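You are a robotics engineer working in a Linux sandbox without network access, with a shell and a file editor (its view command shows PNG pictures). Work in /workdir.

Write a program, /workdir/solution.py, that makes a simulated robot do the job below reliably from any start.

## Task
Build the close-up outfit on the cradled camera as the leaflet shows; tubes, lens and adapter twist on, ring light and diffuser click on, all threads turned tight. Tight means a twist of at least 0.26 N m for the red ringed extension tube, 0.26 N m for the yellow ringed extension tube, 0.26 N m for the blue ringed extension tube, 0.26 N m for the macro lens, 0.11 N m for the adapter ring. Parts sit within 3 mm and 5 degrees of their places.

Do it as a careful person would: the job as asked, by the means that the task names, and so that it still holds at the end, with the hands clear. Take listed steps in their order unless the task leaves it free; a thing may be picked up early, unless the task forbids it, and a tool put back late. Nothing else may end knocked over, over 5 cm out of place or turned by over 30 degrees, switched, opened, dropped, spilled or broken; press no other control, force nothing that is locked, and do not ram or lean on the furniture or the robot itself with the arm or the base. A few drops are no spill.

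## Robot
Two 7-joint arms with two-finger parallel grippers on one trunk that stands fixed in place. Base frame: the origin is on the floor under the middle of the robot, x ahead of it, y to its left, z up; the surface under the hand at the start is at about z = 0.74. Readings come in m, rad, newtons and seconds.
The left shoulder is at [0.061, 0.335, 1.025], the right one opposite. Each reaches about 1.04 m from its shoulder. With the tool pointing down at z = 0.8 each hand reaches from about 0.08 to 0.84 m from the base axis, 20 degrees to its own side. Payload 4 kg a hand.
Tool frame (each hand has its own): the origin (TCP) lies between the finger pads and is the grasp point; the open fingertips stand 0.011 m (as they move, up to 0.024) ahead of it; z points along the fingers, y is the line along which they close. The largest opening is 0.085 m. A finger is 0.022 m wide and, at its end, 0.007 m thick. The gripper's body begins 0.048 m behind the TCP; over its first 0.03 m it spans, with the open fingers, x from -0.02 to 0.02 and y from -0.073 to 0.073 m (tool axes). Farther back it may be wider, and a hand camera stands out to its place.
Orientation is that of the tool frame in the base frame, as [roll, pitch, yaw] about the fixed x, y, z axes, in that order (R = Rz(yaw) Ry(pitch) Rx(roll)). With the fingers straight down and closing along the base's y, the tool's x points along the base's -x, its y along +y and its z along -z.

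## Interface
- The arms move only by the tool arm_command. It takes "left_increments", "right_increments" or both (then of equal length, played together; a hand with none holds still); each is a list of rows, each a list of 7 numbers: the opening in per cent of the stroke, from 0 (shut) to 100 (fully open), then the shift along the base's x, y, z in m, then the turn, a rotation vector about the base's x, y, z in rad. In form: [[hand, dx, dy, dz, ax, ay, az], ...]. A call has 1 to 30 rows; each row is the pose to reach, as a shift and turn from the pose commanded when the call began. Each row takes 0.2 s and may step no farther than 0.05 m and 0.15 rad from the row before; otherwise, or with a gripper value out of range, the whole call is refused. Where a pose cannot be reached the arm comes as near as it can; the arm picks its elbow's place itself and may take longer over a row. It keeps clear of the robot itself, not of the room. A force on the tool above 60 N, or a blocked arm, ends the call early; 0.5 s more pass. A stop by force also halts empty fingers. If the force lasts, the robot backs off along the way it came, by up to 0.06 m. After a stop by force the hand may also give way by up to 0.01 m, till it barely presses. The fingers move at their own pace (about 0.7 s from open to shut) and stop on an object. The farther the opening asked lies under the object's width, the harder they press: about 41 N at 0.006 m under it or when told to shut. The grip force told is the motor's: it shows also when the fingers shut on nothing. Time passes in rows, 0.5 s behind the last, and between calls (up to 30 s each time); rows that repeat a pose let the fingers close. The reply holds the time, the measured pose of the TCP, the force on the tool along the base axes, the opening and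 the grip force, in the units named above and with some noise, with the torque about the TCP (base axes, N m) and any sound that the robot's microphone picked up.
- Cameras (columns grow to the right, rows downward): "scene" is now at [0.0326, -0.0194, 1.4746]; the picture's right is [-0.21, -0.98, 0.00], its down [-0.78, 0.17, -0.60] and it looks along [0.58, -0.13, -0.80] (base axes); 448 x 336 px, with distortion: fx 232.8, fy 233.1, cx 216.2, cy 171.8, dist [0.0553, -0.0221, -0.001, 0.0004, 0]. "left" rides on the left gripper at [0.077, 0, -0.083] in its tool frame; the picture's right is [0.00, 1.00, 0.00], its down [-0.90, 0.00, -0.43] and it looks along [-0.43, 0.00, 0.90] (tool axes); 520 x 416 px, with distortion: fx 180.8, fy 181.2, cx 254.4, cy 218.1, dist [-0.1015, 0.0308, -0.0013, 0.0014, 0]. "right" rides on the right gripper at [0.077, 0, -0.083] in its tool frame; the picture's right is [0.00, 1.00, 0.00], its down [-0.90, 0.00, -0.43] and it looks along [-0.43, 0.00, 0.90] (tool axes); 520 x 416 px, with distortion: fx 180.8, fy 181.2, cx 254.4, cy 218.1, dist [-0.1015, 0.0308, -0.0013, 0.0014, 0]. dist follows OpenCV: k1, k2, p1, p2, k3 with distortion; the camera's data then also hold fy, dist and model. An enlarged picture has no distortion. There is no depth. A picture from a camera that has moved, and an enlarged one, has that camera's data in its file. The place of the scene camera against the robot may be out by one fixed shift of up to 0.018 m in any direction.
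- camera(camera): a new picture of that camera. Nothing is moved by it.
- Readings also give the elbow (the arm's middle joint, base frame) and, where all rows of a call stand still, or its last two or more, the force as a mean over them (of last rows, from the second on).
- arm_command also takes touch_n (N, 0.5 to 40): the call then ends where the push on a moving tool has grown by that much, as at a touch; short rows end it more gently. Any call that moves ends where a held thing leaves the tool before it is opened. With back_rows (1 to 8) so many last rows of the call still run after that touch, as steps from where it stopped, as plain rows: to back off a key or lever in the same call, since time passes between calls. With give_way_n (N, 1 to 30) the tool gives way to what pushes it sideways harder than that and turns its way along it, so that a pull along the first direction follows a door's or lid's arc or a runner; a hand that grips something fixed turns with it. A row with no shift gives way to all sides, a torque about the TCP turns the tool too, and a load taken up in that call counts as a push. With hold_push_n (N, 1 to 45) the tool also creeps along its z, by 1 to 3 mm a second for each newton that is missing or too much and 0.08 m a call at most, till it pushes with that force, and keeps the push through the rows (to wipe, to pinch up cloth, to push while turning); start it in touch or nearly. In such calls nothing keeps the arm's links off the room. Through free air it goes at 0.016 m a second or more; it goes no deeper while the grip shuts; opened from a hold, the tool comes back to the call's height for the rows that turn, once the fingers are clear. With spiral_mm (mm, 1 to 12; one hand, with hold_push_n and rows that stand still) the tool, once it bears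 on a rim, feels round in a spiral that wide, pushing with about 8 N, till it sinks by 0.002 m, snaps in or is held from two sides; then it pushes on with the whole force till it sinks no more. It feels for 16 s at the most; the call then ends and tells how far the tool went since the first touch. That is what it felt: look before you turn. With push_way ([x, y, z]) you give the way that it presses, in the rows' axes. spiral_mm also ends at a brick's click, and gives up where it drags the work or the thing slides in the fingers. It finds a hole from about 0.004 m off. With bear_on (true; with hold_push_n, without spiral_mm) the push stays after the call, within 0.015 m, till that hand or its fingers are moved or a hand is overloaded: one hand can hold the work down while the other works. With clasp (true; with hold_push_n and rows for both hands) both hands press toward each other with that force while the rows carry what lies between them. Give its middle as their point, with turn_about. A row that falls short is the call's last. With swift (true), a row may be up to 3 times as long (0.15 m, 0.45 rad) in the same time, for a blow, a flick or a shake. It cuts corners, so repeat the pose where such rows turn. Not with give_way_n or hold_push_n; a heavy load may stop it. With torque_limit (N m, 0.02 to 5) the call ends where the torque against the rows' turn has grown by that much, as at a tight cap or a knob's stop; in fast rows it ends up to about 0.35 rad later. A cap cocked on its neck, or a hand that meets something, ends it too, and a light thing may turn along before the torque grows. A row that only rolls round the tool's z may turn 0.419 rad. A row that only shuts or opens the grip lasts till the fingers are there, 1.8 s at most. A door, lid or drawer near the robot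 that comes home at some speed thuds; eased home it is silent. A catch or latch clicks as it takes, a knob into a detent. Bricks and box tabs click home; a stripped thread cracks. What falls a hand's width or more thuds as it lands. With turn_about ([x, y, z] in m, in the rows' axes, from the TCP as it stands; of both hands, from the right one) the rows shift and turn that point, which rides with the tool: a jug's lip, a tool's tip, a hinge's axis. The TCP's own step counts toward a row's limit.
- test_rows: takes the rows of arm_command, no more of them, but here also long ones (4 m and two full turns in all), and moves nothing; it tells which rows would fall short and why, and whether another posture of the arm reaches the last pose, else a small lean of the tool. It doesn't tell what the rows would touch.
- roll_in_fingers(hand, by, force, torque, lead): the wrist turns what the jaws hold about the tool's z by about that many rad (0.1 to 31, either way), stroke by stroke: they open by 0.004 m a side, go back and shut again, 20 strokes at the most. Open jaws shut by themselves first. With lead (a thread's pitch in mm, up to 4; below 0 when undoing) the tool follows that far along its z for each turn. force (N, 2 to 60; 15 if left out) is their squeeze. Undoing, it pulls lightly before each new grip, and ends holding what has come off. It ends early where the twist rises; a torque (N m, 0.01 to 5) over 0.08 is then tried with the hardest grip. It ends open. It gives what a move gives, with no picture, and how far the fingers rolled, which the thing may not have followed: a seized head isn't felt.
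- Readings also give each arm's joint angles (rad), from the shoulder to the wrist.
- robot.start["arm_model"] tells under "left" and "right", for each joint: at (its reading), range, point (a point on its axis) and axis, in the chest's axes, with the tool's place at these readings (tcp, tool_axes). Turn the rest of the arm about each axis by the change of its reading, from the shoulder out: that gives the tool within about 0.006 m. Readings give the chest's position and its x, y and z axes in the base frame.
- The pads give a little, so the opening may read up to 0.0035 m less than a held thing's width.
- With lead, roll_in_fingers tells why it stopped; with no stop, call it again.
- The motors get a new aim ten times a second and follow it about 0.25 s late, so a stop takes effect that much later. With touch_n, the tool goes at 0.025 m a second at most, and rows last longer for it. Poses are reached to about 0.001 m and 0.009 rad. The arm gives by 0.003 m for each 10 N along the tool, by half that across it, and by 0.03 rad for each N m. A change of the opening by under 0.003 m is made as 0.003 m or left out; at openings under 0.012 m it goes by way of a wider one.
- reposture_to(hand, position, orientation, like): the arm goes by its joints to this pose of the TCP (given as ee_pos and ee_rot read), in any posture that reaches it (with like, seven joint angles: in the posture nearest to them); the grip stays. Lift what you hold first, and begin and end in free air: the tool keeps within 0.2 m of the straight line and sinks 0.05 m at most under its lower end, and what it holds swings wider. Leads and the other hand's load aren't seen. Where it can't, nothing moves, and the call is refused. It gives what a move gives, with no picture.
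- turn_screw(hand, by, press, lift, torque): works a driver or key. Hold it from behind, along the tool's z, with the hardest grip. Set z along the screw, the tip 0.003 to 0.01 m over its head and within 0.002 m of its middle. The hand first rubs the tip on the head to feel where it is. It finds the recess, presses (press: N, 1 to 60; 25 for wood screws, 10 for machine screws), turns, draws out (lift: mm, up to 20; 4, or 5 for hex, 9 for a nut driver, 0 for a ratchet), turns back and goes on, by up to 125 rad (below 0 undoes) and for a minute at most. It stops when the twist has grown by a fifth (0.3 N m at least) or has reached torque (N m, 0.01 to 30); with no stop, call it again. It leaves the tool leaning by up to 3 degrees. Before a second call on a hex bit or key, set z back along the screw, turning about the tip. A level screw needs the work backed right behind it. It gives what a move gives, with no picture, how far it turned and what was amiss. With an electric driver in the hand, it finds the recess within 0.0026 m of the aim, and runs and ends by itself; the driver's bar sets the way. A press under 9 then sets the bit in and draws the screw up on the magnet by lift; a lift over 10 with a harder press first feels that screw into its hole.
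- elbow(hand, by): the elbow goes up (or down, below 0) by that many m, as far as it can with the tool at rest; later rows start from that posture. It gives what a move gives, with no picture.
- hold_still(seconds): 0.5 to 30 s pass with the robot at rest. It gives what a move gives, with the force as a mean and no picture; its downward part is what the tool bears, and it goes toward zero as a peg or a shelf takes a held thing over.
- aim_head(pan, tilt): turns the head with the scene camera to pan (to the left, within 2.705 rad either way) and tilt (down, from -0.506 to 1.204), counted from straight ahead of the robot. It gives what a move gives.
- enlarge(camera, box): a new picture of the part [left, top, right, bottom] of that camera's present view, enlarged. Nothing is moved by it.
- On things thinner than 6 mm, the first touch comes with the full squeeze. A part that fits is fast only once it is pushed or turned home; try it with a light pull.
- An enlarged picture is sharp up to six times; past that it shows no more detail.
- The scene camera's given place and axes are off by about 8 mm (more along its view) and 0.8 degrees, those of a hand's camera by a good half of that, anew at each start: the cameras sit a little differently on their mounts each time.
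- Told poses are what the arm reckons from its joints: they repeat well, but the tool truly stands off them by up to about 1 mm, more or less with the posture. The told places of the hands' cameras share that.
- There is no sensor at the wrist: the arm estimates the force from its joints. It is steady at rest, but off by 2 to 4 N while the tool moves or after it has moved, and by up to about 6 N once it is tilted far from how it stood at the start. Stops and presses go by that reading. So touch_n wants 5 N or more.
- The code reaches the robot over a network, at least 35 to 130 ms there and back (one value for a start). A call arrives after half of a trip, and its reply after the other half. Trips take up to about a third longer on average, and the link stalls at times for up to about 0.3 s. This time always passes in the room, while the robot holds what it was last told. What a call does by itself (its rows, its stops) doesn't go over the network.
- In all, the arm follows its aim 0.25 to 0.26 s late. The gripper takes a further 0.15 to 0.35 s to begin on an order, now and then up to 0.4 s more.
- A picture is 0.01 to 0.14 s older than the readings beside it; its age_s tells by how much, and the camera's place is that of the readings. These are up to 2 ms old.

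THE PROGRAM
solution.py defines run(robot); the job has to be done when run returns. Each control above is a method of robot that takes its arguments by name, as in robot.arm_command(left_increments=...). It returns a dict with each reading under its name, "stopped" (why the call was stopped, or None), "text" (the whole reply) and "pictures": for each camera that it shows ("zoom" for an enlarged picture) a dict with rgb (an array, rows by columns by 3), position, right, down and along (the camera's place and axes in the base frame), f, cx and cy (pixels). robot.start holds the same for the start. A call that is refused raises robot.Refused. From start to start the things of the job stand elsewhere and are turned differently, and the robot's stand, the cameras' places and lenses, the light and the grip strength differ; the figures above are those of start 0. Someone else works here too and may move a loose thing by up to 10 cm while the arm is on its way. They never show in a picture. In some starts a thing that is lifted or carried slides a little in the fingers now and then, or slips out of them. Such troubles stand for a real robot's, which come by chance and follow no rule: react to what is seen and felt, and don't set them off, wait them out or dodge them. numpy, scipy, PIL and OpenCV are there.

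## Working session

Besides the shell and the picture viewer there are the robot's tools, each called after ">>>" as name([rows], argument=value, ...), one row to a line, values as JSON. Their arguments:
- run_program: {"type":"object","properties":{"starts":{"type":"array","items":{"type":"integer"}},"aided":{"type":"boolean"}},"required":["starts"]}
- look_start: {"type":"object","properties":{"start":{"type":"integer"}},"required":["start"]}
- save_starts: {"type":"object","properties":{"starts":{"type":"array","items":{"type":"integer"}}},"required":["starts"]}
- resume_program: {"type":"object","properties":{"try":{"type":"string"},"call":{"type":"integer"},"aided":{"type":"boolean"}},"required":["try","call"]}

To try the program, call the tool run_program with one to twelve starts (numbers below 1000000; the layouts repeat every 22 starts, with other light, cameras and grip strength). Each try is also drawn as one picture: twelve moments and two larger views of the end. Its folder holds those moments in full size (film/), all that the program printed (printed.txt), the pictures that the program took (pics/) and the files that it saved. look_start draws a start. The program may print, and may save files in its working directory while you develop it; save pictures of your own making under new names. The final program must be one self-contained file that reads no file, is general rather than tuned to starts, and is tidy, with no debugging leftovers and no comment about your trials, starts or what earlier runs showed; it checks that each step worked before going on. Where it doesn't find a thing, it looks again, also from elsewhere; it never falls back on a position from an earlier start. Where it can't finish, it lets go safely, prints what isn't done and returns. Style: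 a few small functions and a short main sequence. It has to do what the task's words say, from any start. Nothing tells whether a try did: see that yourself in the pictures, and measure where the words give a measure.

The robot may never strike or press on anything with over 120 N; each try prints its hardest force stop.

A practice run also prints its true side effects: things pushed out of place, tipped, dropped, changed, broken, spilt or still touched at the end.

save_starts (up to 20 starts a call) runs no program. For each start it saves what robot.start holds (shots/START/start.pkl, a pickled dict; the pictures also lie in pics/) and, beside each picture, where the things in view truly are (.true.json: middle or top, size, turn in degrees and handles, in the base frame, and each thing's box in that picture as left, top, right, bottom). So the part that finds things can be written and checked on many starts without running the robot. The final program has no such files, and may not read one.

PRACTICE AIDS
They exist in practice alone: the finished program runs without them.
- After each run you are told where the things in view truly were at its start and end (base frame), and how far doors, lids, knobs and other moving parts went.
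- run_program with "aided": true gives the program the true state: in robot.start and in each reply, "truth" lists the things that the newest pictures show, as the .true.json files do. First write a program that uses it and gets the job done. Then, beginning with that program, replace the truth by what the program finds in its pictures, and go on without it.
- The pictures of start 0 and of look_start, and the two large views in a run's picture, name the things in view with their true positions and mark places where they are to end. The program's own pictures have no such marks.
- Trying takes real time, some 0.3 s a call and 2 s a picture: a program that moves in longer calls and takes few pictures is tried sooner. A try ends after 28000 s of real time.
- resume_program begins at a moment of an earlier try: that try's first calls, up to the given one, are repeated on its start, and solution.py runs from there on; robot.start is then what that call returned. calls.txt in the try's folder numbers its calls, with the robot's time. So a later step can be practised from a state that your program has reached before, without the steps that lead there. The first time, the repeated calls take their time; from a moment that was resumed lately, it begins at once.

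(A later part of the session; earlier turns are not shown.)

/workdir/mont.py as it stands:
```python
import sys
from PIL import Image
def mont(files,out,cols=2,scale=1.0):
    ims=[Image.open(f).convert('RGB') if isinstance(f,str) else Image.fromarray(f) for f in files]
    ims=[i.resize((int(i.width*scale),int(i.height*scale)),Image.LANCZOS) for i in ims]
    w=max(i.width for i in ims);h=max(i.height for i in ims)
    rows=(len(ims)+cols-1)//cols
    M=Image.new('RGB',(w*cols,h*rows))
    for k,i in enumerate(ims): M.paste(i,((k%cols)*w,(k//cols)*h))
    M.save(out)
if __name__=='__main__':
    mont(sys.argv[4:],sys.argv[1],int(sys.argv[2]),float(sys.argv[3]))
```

View /workdir/pics/a.png

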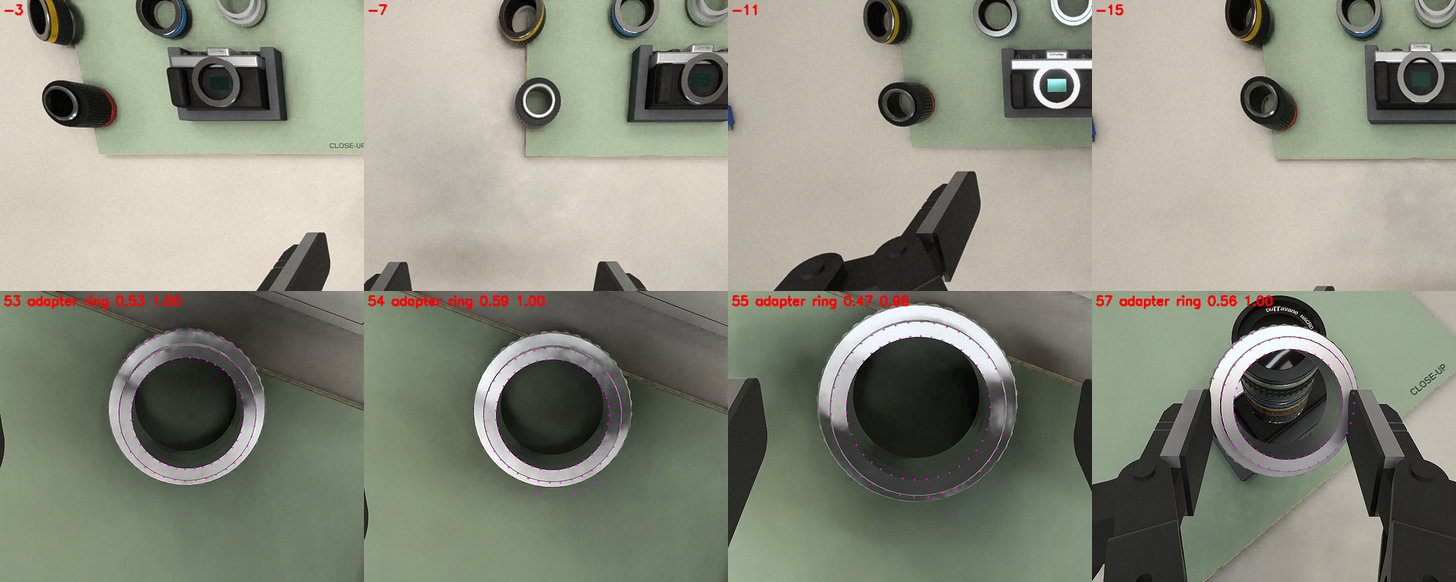

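```bash
cd /workdir; ls; ls dev dev/old; wc -l dev/main.py dev/wrap.py dev/old/main_v2.py; cat dev/build.sh
```

```text
dev
lg.py
mont.py
pics
runs
shots
solution.py
start0
tab.py
dev:
b2.py
base.py
bench.pkl
bench.py
build.sh
c1.py
c2.py
cal1.npy
cal6.pkl
collect.py
e1.py
e2.py
e3.py
e4.py
e5.py
e6.py
g1.py
g2.py
g3.py
lay.py
main.py
motion.py
old
reach.py
seat.py
show.py
stats.py
v1.py
vis0.py
wrap.py
x1.py

dev/old:
head.py
main_v1.py
main_v2.py
vision.py
  624 dev/main.py
   71 dev/wrap.py
  580 dev/old/main_v2.py
 1275 total
#!/bin/sh
cd /workdir && cat dev/main.py dev/wrap.py > solution.py && python3 -c "import solution"
```

```bash
cd /workdir; sed -n 1,420p dev/main.py
```

```text
"""Builds the close-up outfit on the cradled camera, guided by the cameras on the hands."""
from collections import namedtuple

import cv2
import numpy as np
from scipy.ndimage import maximum_filter1d
from scipy.optimize import least_squares
from scipy.spatial.transform import Rotation as Rot

UP = np.array([0.0, 0.0, 1.0])
DOWN = Rot.from_rotvec([np.pi, 0, 0])
RANDOM = np.random.default_rng(0)

# sink: how deep a part ends in the one below. grip: how deep the fingertips go.
# rims: its sharp circular edges, as (radius, depth under the top, 1 on an upper face, -1 on a lower one, else 0).
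# mark: a circle of telling colour, with weights on log RGB and their least sum.
# lead, torque: the pitch of its thread and the twist to tighten it with. snap: how far a part goes down as it clicks on.
# wall: the middle radius of the wall, for a part too wide for the jaws.
Part = namedtuple("Part", "name height sink radius grip rims mark lead torque snap wall", defaults=[0] * 4)


def tube(colour, height, grip, weights, least):
    rims = [(0.0211, 0, 1), (0.0274, 0, 1), (0.028, height - 0.005, -1), (0.0208, height, -1), (0.018, height, -1)]
    return Part(f"{colour} tube", height, 0.005, 0.0285, grip, rims, ((0.028, 0.005, 0), weights, least), lead=1, torque=0.42)


MOUNT = Part("camera mount", 0.044, 0, 0.029, 0, [(0.0213, 0, 1), (0.0287, 0, 1)], ((0.003, 0.004, 1), (-1, 0.5, 0.5), 0.2))
PARTS = [
    tube("red", 0.041, 0.026, (1, -1, 0), 0.25),
    tube("yellow", 0.025, 0.016, (0.3, 0.7, -1), 0.35),
    tube("blue", 0.018, 0.0105, (-0.7, -0.3, 1), 0.25),
    Part("macro lens", 0.060, 0.005, 0.0285, 0.03, [(0.0275, 0, 1), (0.0278, 0.0155, 0)],
         ((0.012, 0, 1), (0, -1, 0), 0.8), lead=1, torque=0.42),
    Part("adapter ring", 0.020, 0.003, 0.029, 0.014, [(0.0196, 0, 1), (0.0238, 0, 1), (0.028, 0.0085, 0)],
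         ((0.022, 0, 1), (0, 1, 0), -0.7), lead=0.75, torque=0.25),
    Part("ring light", 0.017, 0.0075, 0.043, 0.01, [(0.027, 0, 1), (0.0404, 0, 1)],
         ((0.034, 0, 1), (0, 1, 0), -0.4), snap=0.0075, wall=0.0337),
    Part("diffuser", 0.017, 0.0065, 0.047, 0.01, [(0.0265, 0, 1), (0.0463, 0, 1)],
         ((0.036, 0, 1), (0, 1, 0), -0.3), snap=0.001, wall=0.0367),
]

# Blocks are (x, y, half length, half width, corner radius, top). The rig is given from the middle of the mount:
# table, work board, cradled camera, and the leaning leaflet in three steps.
RIG = np.array([[0, 0, 2, 2, 0, -0.0515], [0.075, 0.004, 0.165, 0.21, 0, -0.0435], [0.003, 0.004, 0.043, 0.064, 0, 0.005],
                [0.46, 0, 0.2, 0.3, 0, 0.01], [0.49, 0, 0.2, 0.3, 0, 0.08], [0.53, 0, 0.2, 0.3, 0, 0.22]])
WORK_AREA = np.array([0.57, -0.05, 0.79])

# The right arm; the left one is its mirror image.
SHOULDER, WRIST, REACH, STROKE = np.array([0.06, -0.33, 1.025]), 0.31, 0.72, 0.085
READY, PARKED = np.array([0.45, -0.1, 1.05, 0, 0, 0.3]), np.array([0.25, -0.58, 1.05, 0, 0, -0.6])
ELBOW_UP = [0.2, 0.35, -0.3, 1.5, 0.1, 1.3, -0.3]
HOVER = 0.07


class Trouble(Exception):
    """A step did not work."""


def require(condition, complaint):
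    if not condition:
        raise Trouble(complaint)


# A part's pose is the middle of its top and its axis. A hand's pose is its TCP, the x and y of the turn that tilts it
# from pointing down, and its yaw.

def unit(vectors):
    return vectors / np.linalg.norm(vectors, axis=-1, keepdims=True)


def shifted(pose, shift):
    return np.r_[pose[:3] + shift, pose[3:]]


def tilt_to(axis):
    hinge = np.cross(UP, axis) + [1e-9, 0, 0]
    return Rot.from_rotvec(unit(hinge) * np.arctan2(np.linalg.norm(hinge), axis[2]))


def attitude(pose):
    return Rot.from_rotvec(pose[..., 3:] * [1, 1, 0]) * Rot.from_rotvec(pose[..., 3:] * UP) * DOWN


def hand_pose(tcp, turn, yaw_near):
    tilt = tilt_to(-turn.apply(UP))
    yaw = (tilt.inv() * turn * DOWN.inv()).as_rotvec()[2]
    return np.r_[tcp, tilt.as_rotvec()[:2], yaw_near + (yaw - yaw_near + np.pi) % (2 * np.pi) - np.pi]


def line(start, goal, step=0.045):
    count = max(np.linalg.norm(goal[:3] - start[:3]) / step, np.linalg.norm(goal[3:] - start[3:]) / 0.13)
    return np.linspace(start, goal, int(count) + 2)


def sample(image, pixels):
    return np.concatenate([cv2.remap(image, np.float32(rows.real), np.float32(rows.imag), cv2.INTER_LINEAR)
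                           for rows in np.array_split(pixels, len(pixels) // 30000 + 1)])


class View:
    """An enlarged picture, with the camera's place corrected by its mounting error. Pixels are column + i row."""

    def __init__(self, picture, error):
        axes = Rot.from_matrix(np.transpose([picture[key] for key in ("right", "down", "along")]))
        self.eye = picture["position"] + axes.apply(error[:3])
        self.axes = (axes * Rot.from_rotvec(error[3:])).as_matrix()
        self.f, self.middle = picture["f"], picture["cx"] + 1j * picture["cy"]
        colour = np.log(picture["rgb"] + 30.0)
        self.colour = np.float32(colour - np.percentile(colour, 75, axis=(0, 1)))
        self.edges = {}

    def edge(self, pixels, normals, blur):
        """From 0 to 1: how clearly an edge, weak or strong, runs across each normal."""
        if blur not in self.edges:
            soft = cv2.GaussianBlur(self.colour, (0, 0), blur)
            edges = ((cv2.Sobel(soft, -1, 1, 0) + 1j * cv2.Sobel(soft, -1, 0, 1)) ** 2).sum(axis=2)
            edges /= cv2.dilate(abs(edges), np.ones((2 * int(1.5 * blur) + 3,) * 2)) + (0.5 / (blur + 0.5)) ** 2
            self.edges[blur] = np.dstack([edges.real, edges.imag])
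        found = sample(self.edges[blur], pixels)
        return ((found[..., 0] + 1j * found[..., 1]) * normals.conj() ** 2).real

    def outline(self, part, circles, poses, count):
        """Points along the circles and the two sides of a part at each pose: their pixels, the normals there,
        and how much edge each stands for, which is none where it is hidden."""
        radius, depth, face = np.float32(np.repeat(circles, count, axis=0).T)
        angles = np.r_[np.arange(len(radius)) * 2 * np.pi / count, np.arange(count) * np.pi]
        length = part.height - part.sink if part.lead else 0
        radius, depth = np.r_[radius, np.full(count, part.radius)], np.r_[depth, np.linspace(0, length, count)]
        tops, axes = (poses[:, :3] - self.eye) @ self.axes, poses[:, 3:] @ self.axes
        across = unit(np.cross(axes, tops))
        frames = np.float32(np.stack([across, np.cross(axes, across), axes, tops], axis=2))
        cos, sin, side = np.cos(angles), np.sin(angles), np.arange(len(angles)) >= len(face)
        points = frames @ np.float32([radius * cos, radius * sin, -depth, 1 + 0 * depth])
        steps = frames @ np.float32(np.where(side, np.outer([0, 0, length / 2, 0], side), [-sin, cos, 0 * cos, 0 * cos] * radius * np.pi * 2))
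        flat = (points[:, 0] + 1j * points[:, 1]) / points[:, 2]
        normals = 1j * (steps[:, 0] + 1j * steps[:, 1] - flat * steps[:, 2]) + 1e-9
        behind = (frames[..., 3:].transpose(0, 2, 1) @ frames)[:, 0]
        wall = (behind[:, 1:2] * np.float32(sin) + np.float32(radius) < 0) & (radius > 0.9 * part.radius)
        seen = wall | side | (behind[:, 2:3] * np.r_[face, np.zeros(count, "f")] < 0)
        return self.middle + self.f * flat, normals / abs(normals), abs(normals) * seen

    def marked(self, part, poses, blur):
        """From 0 to 1: how well the part's telling colour shows at each pose."""
        circle, weights, least = part.mark
        likeness = np.clip((self.colour @ np.float32(weights) - least) * 5 + 0.5, 0, 1)
        likeness = cv2.dilate(likeness, np.ones((int(2 * blur) | 1,) * 2))
        values = sample(likeness, self.outline(part, [circle], poses, 16)[0][:, :16])
        return np.sort(values, axis=1)[:, 0 if circle[2] else -3:].mean(axis=1)

    def outlined(self, part, poses, blur, count):
        pixels, normals, weights = self.outline(part, part.rims, poses, count)
        return (self.edge(pixels, normals, blur) * weights).sum(axis=1) / (weights.sum(axis=1) + 1e-9)

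    def best(self, part, poses, keep, blur, count):
        merit = self.outlined(part, poses, blur, count) * (0.4 + 0.6 * self.marked(part, poses, blur))
        return poses[np.argsort(-merit)[:keep]]

    def pull(self, part, poses, reach):
        """One least-squares step that draws the outline onto the edges within reach pixels."""
        pixels, normals, weights = self.outline(part, part.rims, poses, 64)
        steps = np.linspace(-reach, reach, 11)
        strength = np.array([self.edge(pixels + step * normals, normals, 0.8).clip(1e-3) ** 2 for step in steps])
        strength *= np.exp(-2 * (steps / reach) ** 2)[:, None, None]
        offsets = np.tensordot(steps, strength, 1) / strength.sum(axis=0)
        units = np.diag([3e-4] * 3 + [0.01] * 3)
        slopes = np.stack([((self.outline(part, part.rims, moved(poses, step), 64)[0] - pixels) / normals).real for step in units], 1)
        weighted = slopes * (weights / 0.15 * np.sqrt(strength.max(axis=0)))[:, None]
        change = np.linalg.solve(weighted @ slopes.transpose(0, 2, 1) + 0.01 * np.eye(6), weighted @ offsets[..., None])
        return change[..., 0] @ units

    def fit(self, part, guess, spread, draws=15000):
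        """The part's likeliest pose within guess +- spread, and how well its outline and its mark show there."""
        scale = self.f / np.linalg.norm(guess[:3] - self.eye)
        bounds = guess - spread, guess + spread
        poses = moved(guess, RANDOM.uniform(-1, 1, (draws, 6)) ** [1, 1, 1, 3, 3, 3] * spread)
        for size, keep in ((0.002, 1000), (0.0012, 400), (0.0007, 60)):
            best = self.best(part, poses, keep, size * scale, 16)
            poses = np.repeat(best, 8000 // keep, axis=0)
            poses = moved(poses, RANDOM.normal(size=poses.shape) * size * [0.5, 0.5, 1, 30, 30, 30], bounds)
        for size in np.geomspace(0.002, 0.0005, 12):
            best = moved(best, self.pull(part, best, max(2, size * scale)), bounds)
        best = self.best(part, best, 1, 0.8, 64)
        return best[0], self.outlined(part, best, 0.8, 64)[0], self.marked(part, best, 1)[0]


def moved(poses, changes, bounds=(-np.inf, np.inf)):
    poses = np.clip(poses + changes, *bounds)
    return np.c_[poses[:, :3], unit(poses[:, 3:])]


def tip_ahead(opening):
    """How far the fingertips stand ahead of the TCP."""
    return np.sqrt(0.0571 ** 2 - (opening / 2 - 0.0049) ** 2) - 0.032


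def hand_balls(opening):
    """The fingers, gripper, cameras and wrist as balls (x, y, z, radius) in the tool frame."""
    y, z = opening / 2, tip_ahead(opening)
    half = np.array([[0.007, y + 0.0035, z - 0.004, 0.004], [-0.007, y + 0.0035, z - 0.004, 0.004],
                     [0, y + 0.004, z - 0.022, 0.011], [0, y + 0.01, -0.035, 0.018], [0, 0.05, -0.066, 0.026],
                     [0, 0, -0.11, 0.046], [0.077, 0, -0.095, 0.026], [0.045, 0.025, -0.16, 0.032],
                     [0, 0, -0.17, 0.05], [0, 0, -0.24, 0.055], [0, 0, -0.31, 0.06]])
    return np.vstack([half, half * [1, -1, 1, 1]])


def part_balls(part, pose):
    """Points round the two ends of a part, as balls with no radius."""
    angles = np.arange(24) * np.pi / 6
    points = np.c_[part.radius * np.cos(angles), part.radius * np.sin(angles), np.repeat([0, -part.height], 12)]
    return np.c_[pose[:3] + tilt_to(pose[3:]).apply(points), np.zeros(24)]


def gaps(poses, balls, blocks):
    """How far the middle of each ball stands beside and above each block, at each of the hand's poses."""
    middles = poses[:, None, :3] + balls[:, :3] @ attitude(poses).as_matrix().transpose(0, 2, 1)
    beside = np.linalg.norm((abs(middles[:, :, None, :2] - blocks[:, :2]) - blocks[:, 2:4]).clip(0), axis=-1)
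    return beside - blocks[:, 4], middles[..., 2:] - blocks[:, 5]


class Hand:
    """A hand with its camera. Its load is the held part with its pose in the tool frame."""

    def __init__(self, robot, side):
        self.robot, self.side, self.mirror = robot, side, np.array([1, 1 if side == "right" else -1] * 3)
        self.opening, self.load, self.snapped, self.camera_error, self.offset = STROKE, None, False, np.zeros(6), 0
        self.read(robot.start)
        self.lens = robot.start["pictures"][side]
        self.eye = self.turn.inv().apply(self.lens["position"] - self.pose[:3])
        self.eye_axes = self.turn.inv().apply([self.lens[key] for key in ("right", "down", "along")])

    def read(self, reply):
        place, angles, joints, self.width = (reply[f"{self.side}_{key}"] for key in ("ee_pos", "ee_rot", "joint angles", "width"))
        self.turn = Rot.from_euler("xyz", angles)
        self.pose = hand_pose(place, self.turn, (joints[6] + 0.6) * self.mirror[5])
        self.snapped |= "heard: snap" in reply.get("text", "")
        return reply

    def stretch(self, wrist):
        return np.linalg.norm(wrist - SHOULDER * self.mirror[:3], axis=-1)

    def reposture(self, pose):
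        pose = pose * self.mirror
        self.read(self.robot.reposture_to(hand=self.side, position=pose[:3].tolist(), orientation=[np.pi, 0, pose[5]],
                                          like=ELBOW_UP))

    def rows(self, way):
        way = np.array(way)
        turns = (attitude(way[1:]) * attitude(way[0]).inv()).as_rotvec()
        rows = np.c_[np.full(len(turns), self.opening / STROKE * 100), way[1:, :3] - way[0, :3], turns]
        return {f"{self.side}_increments": rows.tolist()}

    def command(self, way, **options):
        return self.read(self.robot.arm_command(**self.rows(way), **options))

    def handiest(self, options, costs, balls, blocks):
        """Of the hand's poses, the cheapest and roomiest one that the arm can come down to."""
        options, crowding = np.array(options), 0
        for poses in options, options + np.r_[UP * HOVER, 0, 0, 0]:
            beside, above = gaps(poses, balls, blocks)
            room = np.hypot(beside.clip(0), above.clip(0)) - balls[:, 3:] + np.maximum(beside, above).clip(None, 0)
            crowding += np.exp(1 - room.clip(-0.1) / 0.003).sum(axis=(1, 2))
            crowding += 1000 * (self.stretch(poses[:, :3] - attitude(poses).apply(UP) * WRIST) > REACH)
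        yaws = options[:, 5]
        costs = costs + crowding + 0.1 * abs(yaws - self.pose[5]) + 3 * (abs(yaws - 0.75 * self.mirror[5]) - 2).clip(0)
        for index in [index for index in np.argsort(costs) if crowding[index] < 40][:60]:
            way = [*np.linspace(self.pose, shifted(options[index], UP * HOVER), 16), options[index]]
            if "short" not in self.robot.test_rows(**self.rows(way))["text"]:
                return options[index]
        raise Trouble("the hand has no room or reach")

    def follow(self, *goals):
        way = [self.pose]
        for goal in goals:
            way += list(line(way[-1], goal)[1:])
        for first in range(0, len(way) - 1, 24):
            stopped = self.command(way[first:first + 25])["stopped"]
            require(not stopped, stopped)
        require(np.linalg.norm(self.pose[:3] - way[-1][:3]) < 0.01, "the arm fell short")

    def travel(self, goal, blocks):
        """Moves to goal on a low way that clears the blocks."""
        balls = hand_balls(max(self.width, self.opening))
        if self.load:
            balls = np.vstack([balls, part_balls(*self.load)])
        way = line(self.pose, goal)
        beside, above = gaps(way, balls, blocks)
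        lifts = np.where(beside < balls[:, 3:] + 0.015, balls[:, 3:] + 0.015 - above, 0).max(axis=(1, 2))
        way[:, 2] += maximum_filter1d(lifts, 3)
        self.follow(*way, goal)

    def feel(self, goal, force, step):
        """Moves slowly to goal; True if something was touched on the way."""
        return bool(self.command(line(self.pose, goal, step), touch_n=force)["stopped"])

    def press(self, force, **options):
        return self.command([self.pose] * 3, hold_push_n=force, push_way=[0, 0, -1], **options)

    def grip(self, opening):
        self.opening = opening
        self.command([self.pose] * 2)

    def let_go(self, opening):
        """Opens the fingers this far and draws them back, the farther the more the hand leans."""
        self.load = None
        self.grip(opening)
        goal = shifted(self.pose, -self.turn.apply(UP) * 0.05 * max(1, 1.6 * np.hypot(*self.pose[3:5])))
        for _ in range(3):
            if not self.command(line(self.pose, goal))["stopped"]:
                break
        self.opening = STROKE

    def hold(self, part, pose):
        self.load = part, self.turn.inv().apply([pose[:3] - self.pose[:3], pose[3:]]).ravel()

    def held_pose(self):
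        return shifted(self.turn.apply(self.load[1].reshape(2, 3)).ravel(), self.pose[:3])

    def carrying(self, top, yaw):
        """The hand's pose at about this yaw that has its load upright, with its top there."""
        turn = Rot.from_rotvec(UP * (yaw - self.pose[5])) * tilt_to(self.held_pose()[3:]).inv() * self.turn
        return hand_pose(top + self.offset - turn.apply(self.load[1][:3]), turn, yaw)

    def view(self, point, radius):
        x, y, z = self.eye_axes @ (self.turn.inv().apply(point - self.pose[:3]) - self.eye)
        middle = np.array([self.lens["cx"], self.lens["cy"]]) + self.lens["f"] * np.array([x, y]) / z
        size = np.array(self.lens["rgb"].shape[1::-1])
        half = np.minimum(np.array([1.25, 1]) * max(35, self.lens["f"] * radius / z), size / 2)
        middle = np.clip(middle, half, size - half)
        reply = self.robot.enlarge(camera=self.side, box=np.r_[middle - half, middle + half].clip(0).tolist())
        return View(reply["pictures"]["zoom"], self.camera_error)

    def look(self, part, guess, off=0.015, askew=0.45, least=0.3):
        """The pose of a part close by that is within off metres and askew radians of guess."""
        view = self.view(guess[:3] - guess[3:] * part.height / 3, max(part.radius, part.height * 0.7) + off + 0.005)
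        pose, outlined, marked = view.fit(part, guess, np.array([off, off, 0.7 * off, askew, askew, askew]))
        require(outlined * (0.5 + 0.5 * marked) > least, f"the {part.name} is not seen where it should be")
        return pose


class Arms:
    """Both hands. One works at a time, while the other is parked."""

    def __init__(self, robot):
        self.left, self.right = Hand(robot, "left"), Hand(robot, "right")
        self.left.reposture(PARKED)
        self.right.reposture(READY)
        self.working = self.right

    def use(self, hand, bench):
        if hand is not self.working:
            self.working.travel(READY * self.working.mirror, bench.skyline())
            self.working.reposture(PARKED)
            hand.reposture(READY)
            self.working = hand
        if not hand.camera_error.any():
            hand.offset = calibrate(hand, bench) - bench.seat[:3]
        return hand

    def nearer(self, pose):
        """The right hand, unless a part at this pose is a long stretch for it and a shorter one for the left."""
        wrist = pose[:3] + UP * HOVER + (pose[3:] if pose[5] > 0.8 else UP) * WRIST
        return self.left if self.right.stretch(wrist) > max(self.left.stretch(wrist) + 0.03, REACH + 0.09) else self.right


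class Bench:
    """What is known of the table: the mount, the top part of the outfit so far with its pose, and the loose parts."""

    def __init__(self, mount):
        self.mount, self.top, self.seat, self.loose = mount, MOUNT, np.r_[mount, UP], {}

    def place_of(self, part):
        return shifted(self.seat, UP * (part.height - part.sink))

    def blocks(self, without=None):
        blocks = list(RIG + [*self.mount[:2], 0, 0, 0, self.mount[2]]) + [[*self.seat[:2], 0, 0, self.top.radius, self.seat[2]]]
        for part in PARTS:
            if part.name in self.loose and part is not without:
                points = part_balls(part, self.loose[part.name])
                middle = points[:, :2].mean(axis=0)
                blocks.append([*middle, 0, 0, np.linalg.norm(points[:, :2] - middle, axis=1).max(), points[:, 2].max()])
        return np.array(blocks)

    def skyline(self):
        """The blocks, with a slab as high as the tallest loose part, wherever that may stand by now."""
        return np.vstack([self.blocks(), [0, 0, 2, 2, 0, self.mount[2] + 0.017]])


def search(hand, bench, parts, tiles, spread):
    """Looks at the tiles from one vantage after another till all the parts are seen. Returns their poses by name."""
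    seen = []
    for x, y in ((-0.1, 0.1), (-0.1, -0.12), (-0.2, 0), (-0.04, -0.02), (-0.16, 0.25), (-0.12, -0.25)):
        hand.travel(np.r_[bench.mount + [x, y, 0.25], 0, -0.25, 0], bench.skyline())
        for tile in bench.mount + tiles:
            view = hand.view(tile, 0.19)
            for part in parts:
                pose, outlined, marked = view.fit(part, np.r_[tile + UP * part.height, UP], spread, 60000)
                seen.append((outlined * marked, part, pose))
        found, taken = {}, [] if MOUNT in parts else [(bench.top, bench.seat)]
        for merit, part, pose in sorted(seen, key=lambda sighting: -sighting[0]):
            free = all(np.hypot(*(pose - other)[:2]) > 0.7 * (part.radius + thing.radius) for thing, other in taken)
            if merit > 0.4 and free and part.name not in found:
                found[part.name] = pose
                taken.append((part, pose))
        if len(found) == len(parts):
            break
    require(parts[0].name in found, f"the {parts[0].name} was not found")
    return found


def find_mount(hand):
    tiles = [[0, y, -MOUNT.height] for y in (-0.14, 0.14)]
    found = search(hand, Bench(WORK_AREA), [MOUNT], tiles, np.array([0.16, 0.16, 0.02, 0.05, 0.05, 0.05]))
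    return calibrate(hand, Bench(found[MOUNT.name][:3]))


def survey(hand, bench, parts):
    tiles = [[x, y, -0.046] for x in (-0.08, 0.18) for y in (-0.19, 0.19)]
    bench.loose = search(hand, bench, parts, tiles, np.array([0.14, 0.2, 0.008, 0.45, 0.45, 0.2]))
```

```bash
cd /workdir; sed -n 420,624p dev/main.py
```

```text
def calibrate(hand, bench):
    """Finds the mounting error of the hand's camera from views of the outfit's top all round. Returns that top's place."""
    top, shots = bench.seat[:3], []
    for offset in ((-0.08, 0.1, 0.22, 0, 0, -0.05), (-0.02, 0, 0.06, 0, 0, -0.65), (0.01, -0.035, 0.075, 0.42, 0, 0.25),
                   (-0.05, -0.015, 0.11, 0.15, -0.4, 1.05), (-0.02, 0.025, 0.075, -0.38, -0.2, 1.95),
                   (0, 0, 0.06, 0, 0, 2.55), (-0.03, -0.12, 0.22, 0, 0, 2.25)):
        vantage = shifted(offset * hand.mirror, top)
        vantage[:2] -= max(0, hand.stretch(vantage[:3] - attitude(vantage).apply(UP) * WRIST) - 0.7) * hand.mirror[:2]
        hand.travel(vantage, bench.skyline())
        view = hand.view(top, 0.055)
        pose, outlined, _ = view.fit(bench.top, bench.seat, np.array([0.035, 0.035, 0.03, 0.08, 0.08, 0.08]))
        if outlined > 0.4:
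            shots.append((view, (pose[:3] - view.eye) @ view.axes))
    require(len(shots) > 4, f"the {bench.top.name} does not show clearly")

    def miss(x, view, seen):
        told = Rot.from_rotvec(-x[3:6]).apply((x[6:] - view.eye) @ view.axes - x[:3])
        ratio = np.linalg.norm(told) / np.linalg.norm(seen)
        return np.r_[told / ratio - seen, 0.06 * (ratio - 1)]

    solution = least_squares(lambda x: np.concatenate([miss(x, *shot) for shot in shots]), np.r_[np.zeros(6), top],
                             loss="soft_l1", f_scale=0.0005, x_scale=0.001).x
    hand.camera_error = solution[:6]
    return solution[6:]


def grip_width(part):
    """The opening with which the fingers go down, and the one at which they hold the part."""
    return (0.04, 0.02) if part.wall else (0.076, 0.056)


def choose_grip(hand, bench, part):
    """A grip across the part, or across its wall, that leans from the part's axis as little as may be."""
    pose, (opening, width) = bench.loose[part.name], grip_width(part)
    grips, costs = [], []
    for spin in np.arange(32) * np.pi / 16:
        for lean in np.arange(-0.8, 2.8, 0.1):
            turn = tilt_to(pose[3:]) * Rot.from_euler("ZY", [spin, -lean]) * DOWN
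            if turn.apply(UP)[2] < -0.65 and (not part.wall or abs(np.sin(lean)) < 0.6):
                depth = part.height / 2 + pose[5] * (part.grip - 0.008 * (1 + abs(np.sin(lean))) - part.height / 2)
                for side in {-part.wall, part.wall}:
                    tcp = pose[:3] - pose[3:] * depth + turn.apply([0, side, 0.008 - tip_ahead(width)])
                    grips.append(hand_pose(tcp, turn, 0.6 * hand.mirror[5]))
                    costs.append(10 * abs(lean) * min(abs(lean), 0.6))
    return hand.handiest(grips, costs, hand_balls(opening), bench.blocks(without=part))


def drawn_back(grip, distance):
    """The hand's pose this far back from a grip, on the steepest way that leads square to the jaws."""
    jaws = attitude(grip).apply([0, 1, 0])
    return shifted(grip, unit(UP - jaws * jaws[2]) * distance)


def take(hand, bench, part):
    """Grips the part where close looks show it."""
    opening, width = grip_width(part)
    grip = choose_grip(hand, bench, part)
    jaws = attitude(grip).apply([0, 1, 0])
    aside = (bench.loose[part.name][:3] - grip[:3]) @ jaws + 0.055 * np.sign(jaws[2] + 1e-9)
    hand.travel(shifted(drawn_back(grip, HOVER), jaws * aside), bench.skyline())
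    pose = bench.loose[part.name] = hand.look(part, bench.loose[part.name])
    if np.hypot(*pose[3:5]) < 0.05:
        pose[3:] = UP * np.sign(pose[5])
    grip = choose_grip(hand, bench, part)
    hand.opening = opening
    hand.travel(drawn_back(grip, HOVER), bench.blocks())
    hand.follow(drawn_back(grip, part.grip + 0.012))
    hand.look(part, pose, 0.004, 0.1, least=0.2)
    require(not hand.feel(grip, 10, 0.005), f"the fingers met something beside the {part.name}")
    hand.grip(0)
    require(abs(hand.width - width) < 0.006, f"the {part.name} is not in the fingers")
    hand.hold(part, pose)
    hand.snapped = False
    del bench.loose[part.name]


def put_on(hand, bench, part):
    """Carries the held part over its seat, sees how it lies in the fingers, and lowers it in."""
    depth = part.sink - part.snap
    top = bench.place_of(part)[:3] + UP * part.snap
    hand.follow(drawn_back(hand.pose, 0.03))
    for _ in range(3):
        yaws = hand.pose[5] + np.arange(-3, 3, 0.2)
        options = [hand.carrying(top + UP * (depth + 0.016), yaw) for yaw in yaws]
        hand.travel(hand.handiest(options, 0.3 * abs(yaws - hand.pose[5]), hand_balls(hand.width), bench.blocks()), bench.skyline())
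        hand.hold(part, hand.look(part, hand.held_pose(), least=0.25))
        goal = hand.carrying(top, hand.pose[5])
        hand.follow(shifted(goal, UP * (depth + 0.005)))
        hand.feel(shifted(goal, -UP * 0.008), 6, 0.002)
        if depth and hand.pose[2] - goal[2] > 0.5 * depth - 0.001:
            hand.press(10, spiral_mm=3)
        if hand.pose[2] - goal[2] < max(0.5 * depth, 0.002):
            return hand.let_go(grip_width(part)[1] + 0.015)
    raise Trouble(f"the {part.name} does not go into its seat")


def put_down(hand, bench):
    """Sets the held part down on a free spot of the board, as nearly upright as the hand can lean."""
    part, held = hand.load
    lean, options, costs = np.clip(np.arctan2(held[3], -held[5]), -0.7, 1.25), [], []
    for yaw in (np.arange(-2, 2.6, 0.3) + 0.6) * hand.mirror[5]:
        turn = Rot.from_euler("ZY", [yaw, -lean]) * DOWN
        points = turn.apply(part_balls(part, held)[:, :3])
        foot = np.r_[points[:, :2].mean(axis=0), points[:, 2].min()]
        for x, y in np.mgrid[-0.04:0.17:0.025, -0.15:0.16:0.025].reshape(2, -1).T:
            options.append(hand_pose(bench.mount + [x, y, RIG[1, 5] + 0.01] - foot, turn, yaw))
            costs.append(3 * np.hypot(x - 0.06, y))
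    spot = hand.handiest(options, costs, np.vstack([hand_balls(hand.width), part_balls(part, held) + [0, 0, 0, 0.004]]), bench.blocks())
    hand.travel(spot, bench.skyline())
    hand.feel(shifted(spot, -UP * 0.015), 6, 0.003)


def inspect(hand, bench, part):
    """The pose of the part on the outfit, and how far it stands above its place: infinite if off-centre or askew."""
    place = bench.place_of(part)
    hand.travel(np.r_[place[:3] + UP * 0.055, 0, 0, 0.5], bench.skyline())
    pose = hand.look(part, shifted(place, UP * part.snap / 2), 0.012)
    return pose, pose[2] - place[2] if np.hypot(*(pose - place)[:2]) < 0.0025 and np.hypot(*pose[3:5]) < 0.06 else np.inf


def twist(hand, part, top):
    """Turns the part till the torque is reached with no more turn to speak of."""
    grip = np.r_[top + UP * (tip_ahead(0.056) - part.grip), 0, 0, hand.pose[5]]
    hand.opening = 0.07
    hand.follow(shifted(grip, UP * (part.grip + 0.003)))
    require(not hand.feel(grip, 10, 0.005), f"the fingers met the {part.name}")
    for _ in range(4):
        reply = hand.read(hand.robot.roll_in_fingers(hand=hand.side, by=15 if part.lead < 1 else 3, force=20,
                                                     torque=part.torque, lead=part.lead))
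        if "torque asked" in (reply["stopped"] or "") and abs(reply["fingers rolled"]) < 0.15:
            return hand.let_go(0.07)
    raise Trouble(f"the {part.name} does not come tight")


def click(hand, part, top):
    """Presses the part with both fingertips till it is heard to snap on."""
    touch = np.r_[top + UP * tip_ahead(0.062), 0, 0, hand.pose[5]]
    hand.opening = 0.062
    hand.follow(shifted(touch, UP * 0.005))
    hand.feel(shifted(touch, -UP * 0.005), 6, 0.002)
    for force in 14, 20, 26, 32, 38:
        if not hand.snapped:
            hand.press(force)
    require(hand.snapped, f"the {part.name} does not click on")
    hand.let_go(0.062)


def place(arms, bench, part):
    """Finds the part and sets it on the outfit."""
    if part.name not in bench.loose:
        survey(arms.use(arms.right, bench), bench, PARTS[PARTS.index(part):])
    hand = arms.use(arms.nearer(bench.loose[part.name]), bench)
    try:
        take(hand, bench, part)
        require(hand.held_pose()[5] > 0.8, f"the {part.name} has fallen over")
        put_on(hand, bench, part)
    except Trouble:
        bench.loose.pop(part.name, None)
        if hand.load:
            hand.grip(0)
            if hand.width > 0.01:
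                put_down(hand, bench)
        hand.let_go(grip_width(part)[0])
        raise
    bench.loose[part.name] = bench.place_of(part)
    bench.loose[part.name], proud = inspect(arms.use(arms.right, bench), bench, part)
    require(proud < part.snap + 0.003, f"the {part.name} does not sit right")


def fasten(arms, bench, part):
    """Twists or clicks the part home and sees that it is in its place."""
    try:
        (twist if part.torque else click)(arms.right, part, bench.loose[part.name][:3])
    except Trouble:
        arms.right.let_go(0.07)
        raise
    pose, proud = inspect(arms.right, bench, part)
    require(proud < 0.003, f"the {part.name} is not in its place")
    bench.top, bench.seat = part, np.r_[pose[:3], UP]
    del bench.loose[part.name]


def persist(step, *arguments):
    for tries_left in reversed(range(8)):
        try:
            return step(*arguments)
        except Trouble as trouble:
            if not tries_left:
                raise
            print(f"{trouble}; trying again")


def run(robot):
    left_to_do = [part.name for part in PARTS]
    try:
        arms = Arms(robot)
        bench = Bench(persist(find_mount, arms.right))
        for part in PARTS:
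            persist(place, arms, bench, part)
            persist(fasten, arms, bench, part)
            left_to_do.remove(part.name)
        arms.right.travel(READY, bench.skyline())
    except (Trouble, robot.Refused) as trouble:
        print(f"Stopped: {trouble}. Not done: {', '.join(left_to_do) or 'drawing the hand back'}.")
```

```bash
cd /workdir; cat dev/wrap.py; cat dev/show.py; cat dev/stats.py; cat lg.py; ls runs | tail -30; nproc
```

```text
# ---- development logging ----
import pickle, time, traceback
np.set_printoptions(precision=4, suppress=True, linewidth=220)
_LOG, _PICS, _T, _S = [], [], {}, dict(t=0, n=0)
def _say(*a):
    _LOG.append(' '.join(str(x) for x in a))
class _Proxy:
    def __init__(s, robot):
        s._r = robot; s.start = robot.start; s.Refused = robot.Refused
    def __getattr__(s, name):
        def f(**kw):
            try: r = getattr(s._r, name)(**kw)
            except Exception as e:
                _say('REFUSED', name, str(e)[:300]); raise
            _S['n'] += 1; _S['t'] = r.get('t', _S['t'])
            for t in r.get('truth') or []: _T[t['name']] = t
            if name == 'enlarge':
                _PICS.append(dict(pic=r['pictures']['zoom'], t=_S['t'], truth=dict(_T), fits=[])); return r
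            extra = [l[:230] for l in r['text'].split('\n') if not l.startswith(('left_', 'right_', 'chest', 'head pan', 't:', 'left joints', 'right joints'))]
            if name == 'test_rows':
                _say('   test', extra); return r
            o = {k: v for k, v in kw.items() if 'increments' not in k and k not in ('hand', 'push_way')}
            sd = 'left' if kw.get('hand') == 'left' or 'left_increments' in kw else 'right'
            o = {k: v for k, v in o.items() if k not in ('like', 'position', 'orientation')}
            p = hand_pose(r[sd + '_ee_pos'], Rot.from_euler('xyz', r[sd + '_ee_rot']), (r[sd + '_joint angles'][6] + .6) * (1 if sd == 'right' else -1))
            _say(f"  #{_S['n']} {r['t']} {sd[0].upper()} {name[:4]}{len(kw.get(sd + '_increments', []))} {o or ''} {p} F={r[sd + '_force']} w={r[sd + '_width']} q={np.round(r[sd + '_joint angles'], 1)[4:]}", extra or '')
            for l in extra:
                if ('heard' in l and 'snap' not in l) or 'left the tool' in l: _say('EVENT', l)
            return r
        return f
_fit = View.fit
def _logged_fit(s, part, guess, spread, draws=15000):
    t0 = time.time(); out = _fit(s, part, guess, spread, draws)
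    key = [k for k in _T if part.name.split()[0] in k and 'lead' not in k and 'plug' not in k and (part.name != 'ring light' or k == 'ring light')]
    note = ''
    if key:
        t = _T[key[0]]; c = out[0][:3] - out[0][3:] * part.height / 2
        if part is MOUNT: c = out[0][:3] + [0.007, 0.004, -0.0175]
        note = f"err={((c - t['centre']) * 1000).round(1)} tilt={t['tilt']}"
    if _PICS: _PICS[-1]['fits'].append((part.name, guess, spread, draws, out)); _PICS[-1]['error'] = s.error
    _say(f"   fit[{len(_PICS) - 1}] {part.name} {out[0][:3]} ax={out[0][3:].round(2)} {np.degrees(np.arccos(out[0][5].clip(-1, 1))):.0f}deg d={((out[0] - guess)[:3] * 1000).round(1)} q={out[1]:.2f} m={out[2]:.2f} {note}")
    return out
View.fit = _logged_fit
_init = View.__init__
def _vinit(s, picture, error): _init(s, picture, error); s.error = error
View.__init__ = _vinit
def _traced(name):
    f = globals()[name]
    def g(*a, **k):
        _say(f"> {name} t={_S['t']}", *[x.name for x in a if isinstance(x, Part)])
        try: out = f(*a, **k)
        except Trouble as e:
            if not hasattr(e, 'said'):
                e.said = 1; _say('TROUBLE', name, e); print(f"[{_S['t']} #{_S['n']} {name}]", end=' ')
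            raise
        if name == 'calibrate': _say('cal', a[0].side, a[0].camera_error * 1000, out)
        return out
    globals()[name] = g
for _n in 'find_mount survey calibrate take put_on inspect twist click put_down'.split():
    if _n in globals(): _traced(_n)
_run = run
def run(robot):
    try: _run(_Proxy(robot))
    except Exception: print(traceback.format_exc()[-600:]); _say(traceback.format_exc())
    finally:
        print('end t', _S['t'])
        open('log.txt', 'w').write('\n'.join(_LOG) + '\n')
        for p in _PICS: p['pic'] = dict(p['pic'], rgb=cv2.imencode('.png', p['pic']['rgb'])[1])
        pickle.dump(_PICS, open('log.pkl', 'wb'))
import sys,pickle,numpy as np,cv2
sys.path.insert(0,'/workdir'); sys.path.insert(0,'/workdir/dev')
from mont import mont
from main import *
np.set_printoptions(precision=2,suppress=True,linewidth=200)
PN={p.name:p for p in PARTS+[MOUNT]}
KEY=dict(zip([p.name for p in PARTS+[MOUNT]],('red ringed extension tube', 'yellow ringed extension tube', 'blue ringed extension tube', 'macro lens', 'adapter ring', 'ring light', 'diffuser ring','cradled camera body')))
def six(p): return p if len(p)==6 else np.r_[p[:3],Rot.from_rotvec([*p[3:],0]).apply(UP)]
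def load(run):
    L=pickle.load(open(f'/workdir/runs/{run}/log.pkl','rb'))
    for l in L:
        l['pic']['rgb']=cv2.imdecode(l['pic']['rgb'],1)
        l['fits']=[(n,six(g),s if len(s)==6 else np.r_[s,s[-1]],d,(six(o[0]),*o[1:])) for n,g,s,d,o in l['fits']]
    return L
def draw(l,fits=None,txt=''):
    im=l['pic']['rgb'].copy(); v=View(l['pic'],l.get('error',np.zeros(6))); fits=l['fits'] if fits is None else fits
    for name,guess,spread,draws,out in fits:
        px,_,seen=v.outline(PN[name],PN[name].rims,out[0][None],40)
        for p in px[0][seen[0]>0]: cv2.circle(im,(int(round(p.real)),int(round(p.imag))),1 if len(fits)==1 else 0,(255,0,255),-1)
        if len(fits)==1: txt+=f' {name} {out[1]:.2f} {out[2]:.2f}'
    cv2.putText(im,txt,(5,20),0,.6,(255,0,0),2); return im
if __name__=='__main__':
    ims=[]
    for a in sys.argv[3:]:
        run,idx=a.split(':'); L=load(run)
        ims+=[draw(L[int(i)],txt=i) for i in idx.split(',')]
    mont(ims,'/workdir/pics/a.png',int(sys.argv[1]),float(sys.argv[2]))
import sys,re,glob,collections,numpy as np
R=collections.defaultdict(list); S=collections.defaultdict(list)
for pat in sys.argv[1:]:
  for f in sorted(glob.glob(f'/workdir/runs/{pat}*/log.txt')):
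    sec='';k=0
    for l in open(f):
        if l.startswith('>'): sec=l.split()[1]; k=0
        m=re.match(r'   fit\[\d+\] (.*?) \[.*d=\[(.*?)\] q=(\S+) m=(\S+) (?:err=\[(.*?)\])?',l)
        if not m: continue
        e=np.array(m[5].split(),float) if m[5] else np.full(3,np.nan); q,mk=float(m[3]),float(m[4]); d=np.array(m[2].split(),float)
        if sec in('survey','find_mount'): S[m[1],np.hypot(*e[:2])<15].append(q*mk)
        else: R[sec+(str(k%2) if sec=='put_on' else ''),m[1]].append([q,mk,*e,*d]); k+=1
for k in sorted(S): v=np.sort(S[k]); print(k,len(v),v.round(2)[[0,len(v)//10,len(v)//2,-len(v)//10,-1]] if len(v)>9 else v.round(2))
for k in sorted(R):
    v=np.array(R[k]); print(f'{k[0]:10}{k[1]:13}{len(v):3} q {v[:,0].min():.2f} {np.median(v[:,0]):.2f} m {v[:,1].min():.2f} errxy {np.nanmedian(np.hypot(v[:,2],v[:,3])):.1f} {np.nanmax(np.hypot(v[:,2],v[:,3])):.1f} z {np.nanmin(v[:,4]):.1f} {np.nanmedian(v[:,4]):.1f} {np.nanmax(v[:,4]):.1f} | dxy {np.hypot(v[:,5],v[:,6]).max():.1f} dz {v[:,7].min():.1f} {v[:,7].max():.1f}')
import sys,re
# usage: lg.py run from_t to_t [fits|all]
f=open(f'runs/{sys.argv[1]}/log.txt').read().split('\n'); a,b=float(sys.argv[2]),float(sys.argv[3]); mode=sys.argv[4] if len(sys.argv)>4 else 'all'
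t=0; sec=''
for l in f:
    m=re.match(r'  #\d+ ([\d.]+)',l)
    if m: t=float(m[1])
    if l.startswith('>'): sec=l.split()[1]
    if not a<=t<=b or 'every row is in reach' in l: continue
    if sec in('survey','find_mount','calibrate') and 'fit[' in l and mode!='survey': continue
    if mode=='fits' and m and not ('[\'' in l or '["' in l): continue
    l=re.sub(r' +',' ',l).replace('[ ','[').replace("the twist at the wrist rose to the torque asked for","TORQUE")
    print(l[:260])
011_start21
012_start21
013_start21
014_start0
014_start11
014_start13
014_start15
014_start5
014_start7
015_start0
015_start13
015_start5
016_start0
016_start5
017_start0
017_start13
017_start15
017_start8
018_start1
018_start10
018_start11
018_start12
018_start14
018_start2
018_start3
018_start4
018_start5
018_start6
018_start7
018_start9
2
```

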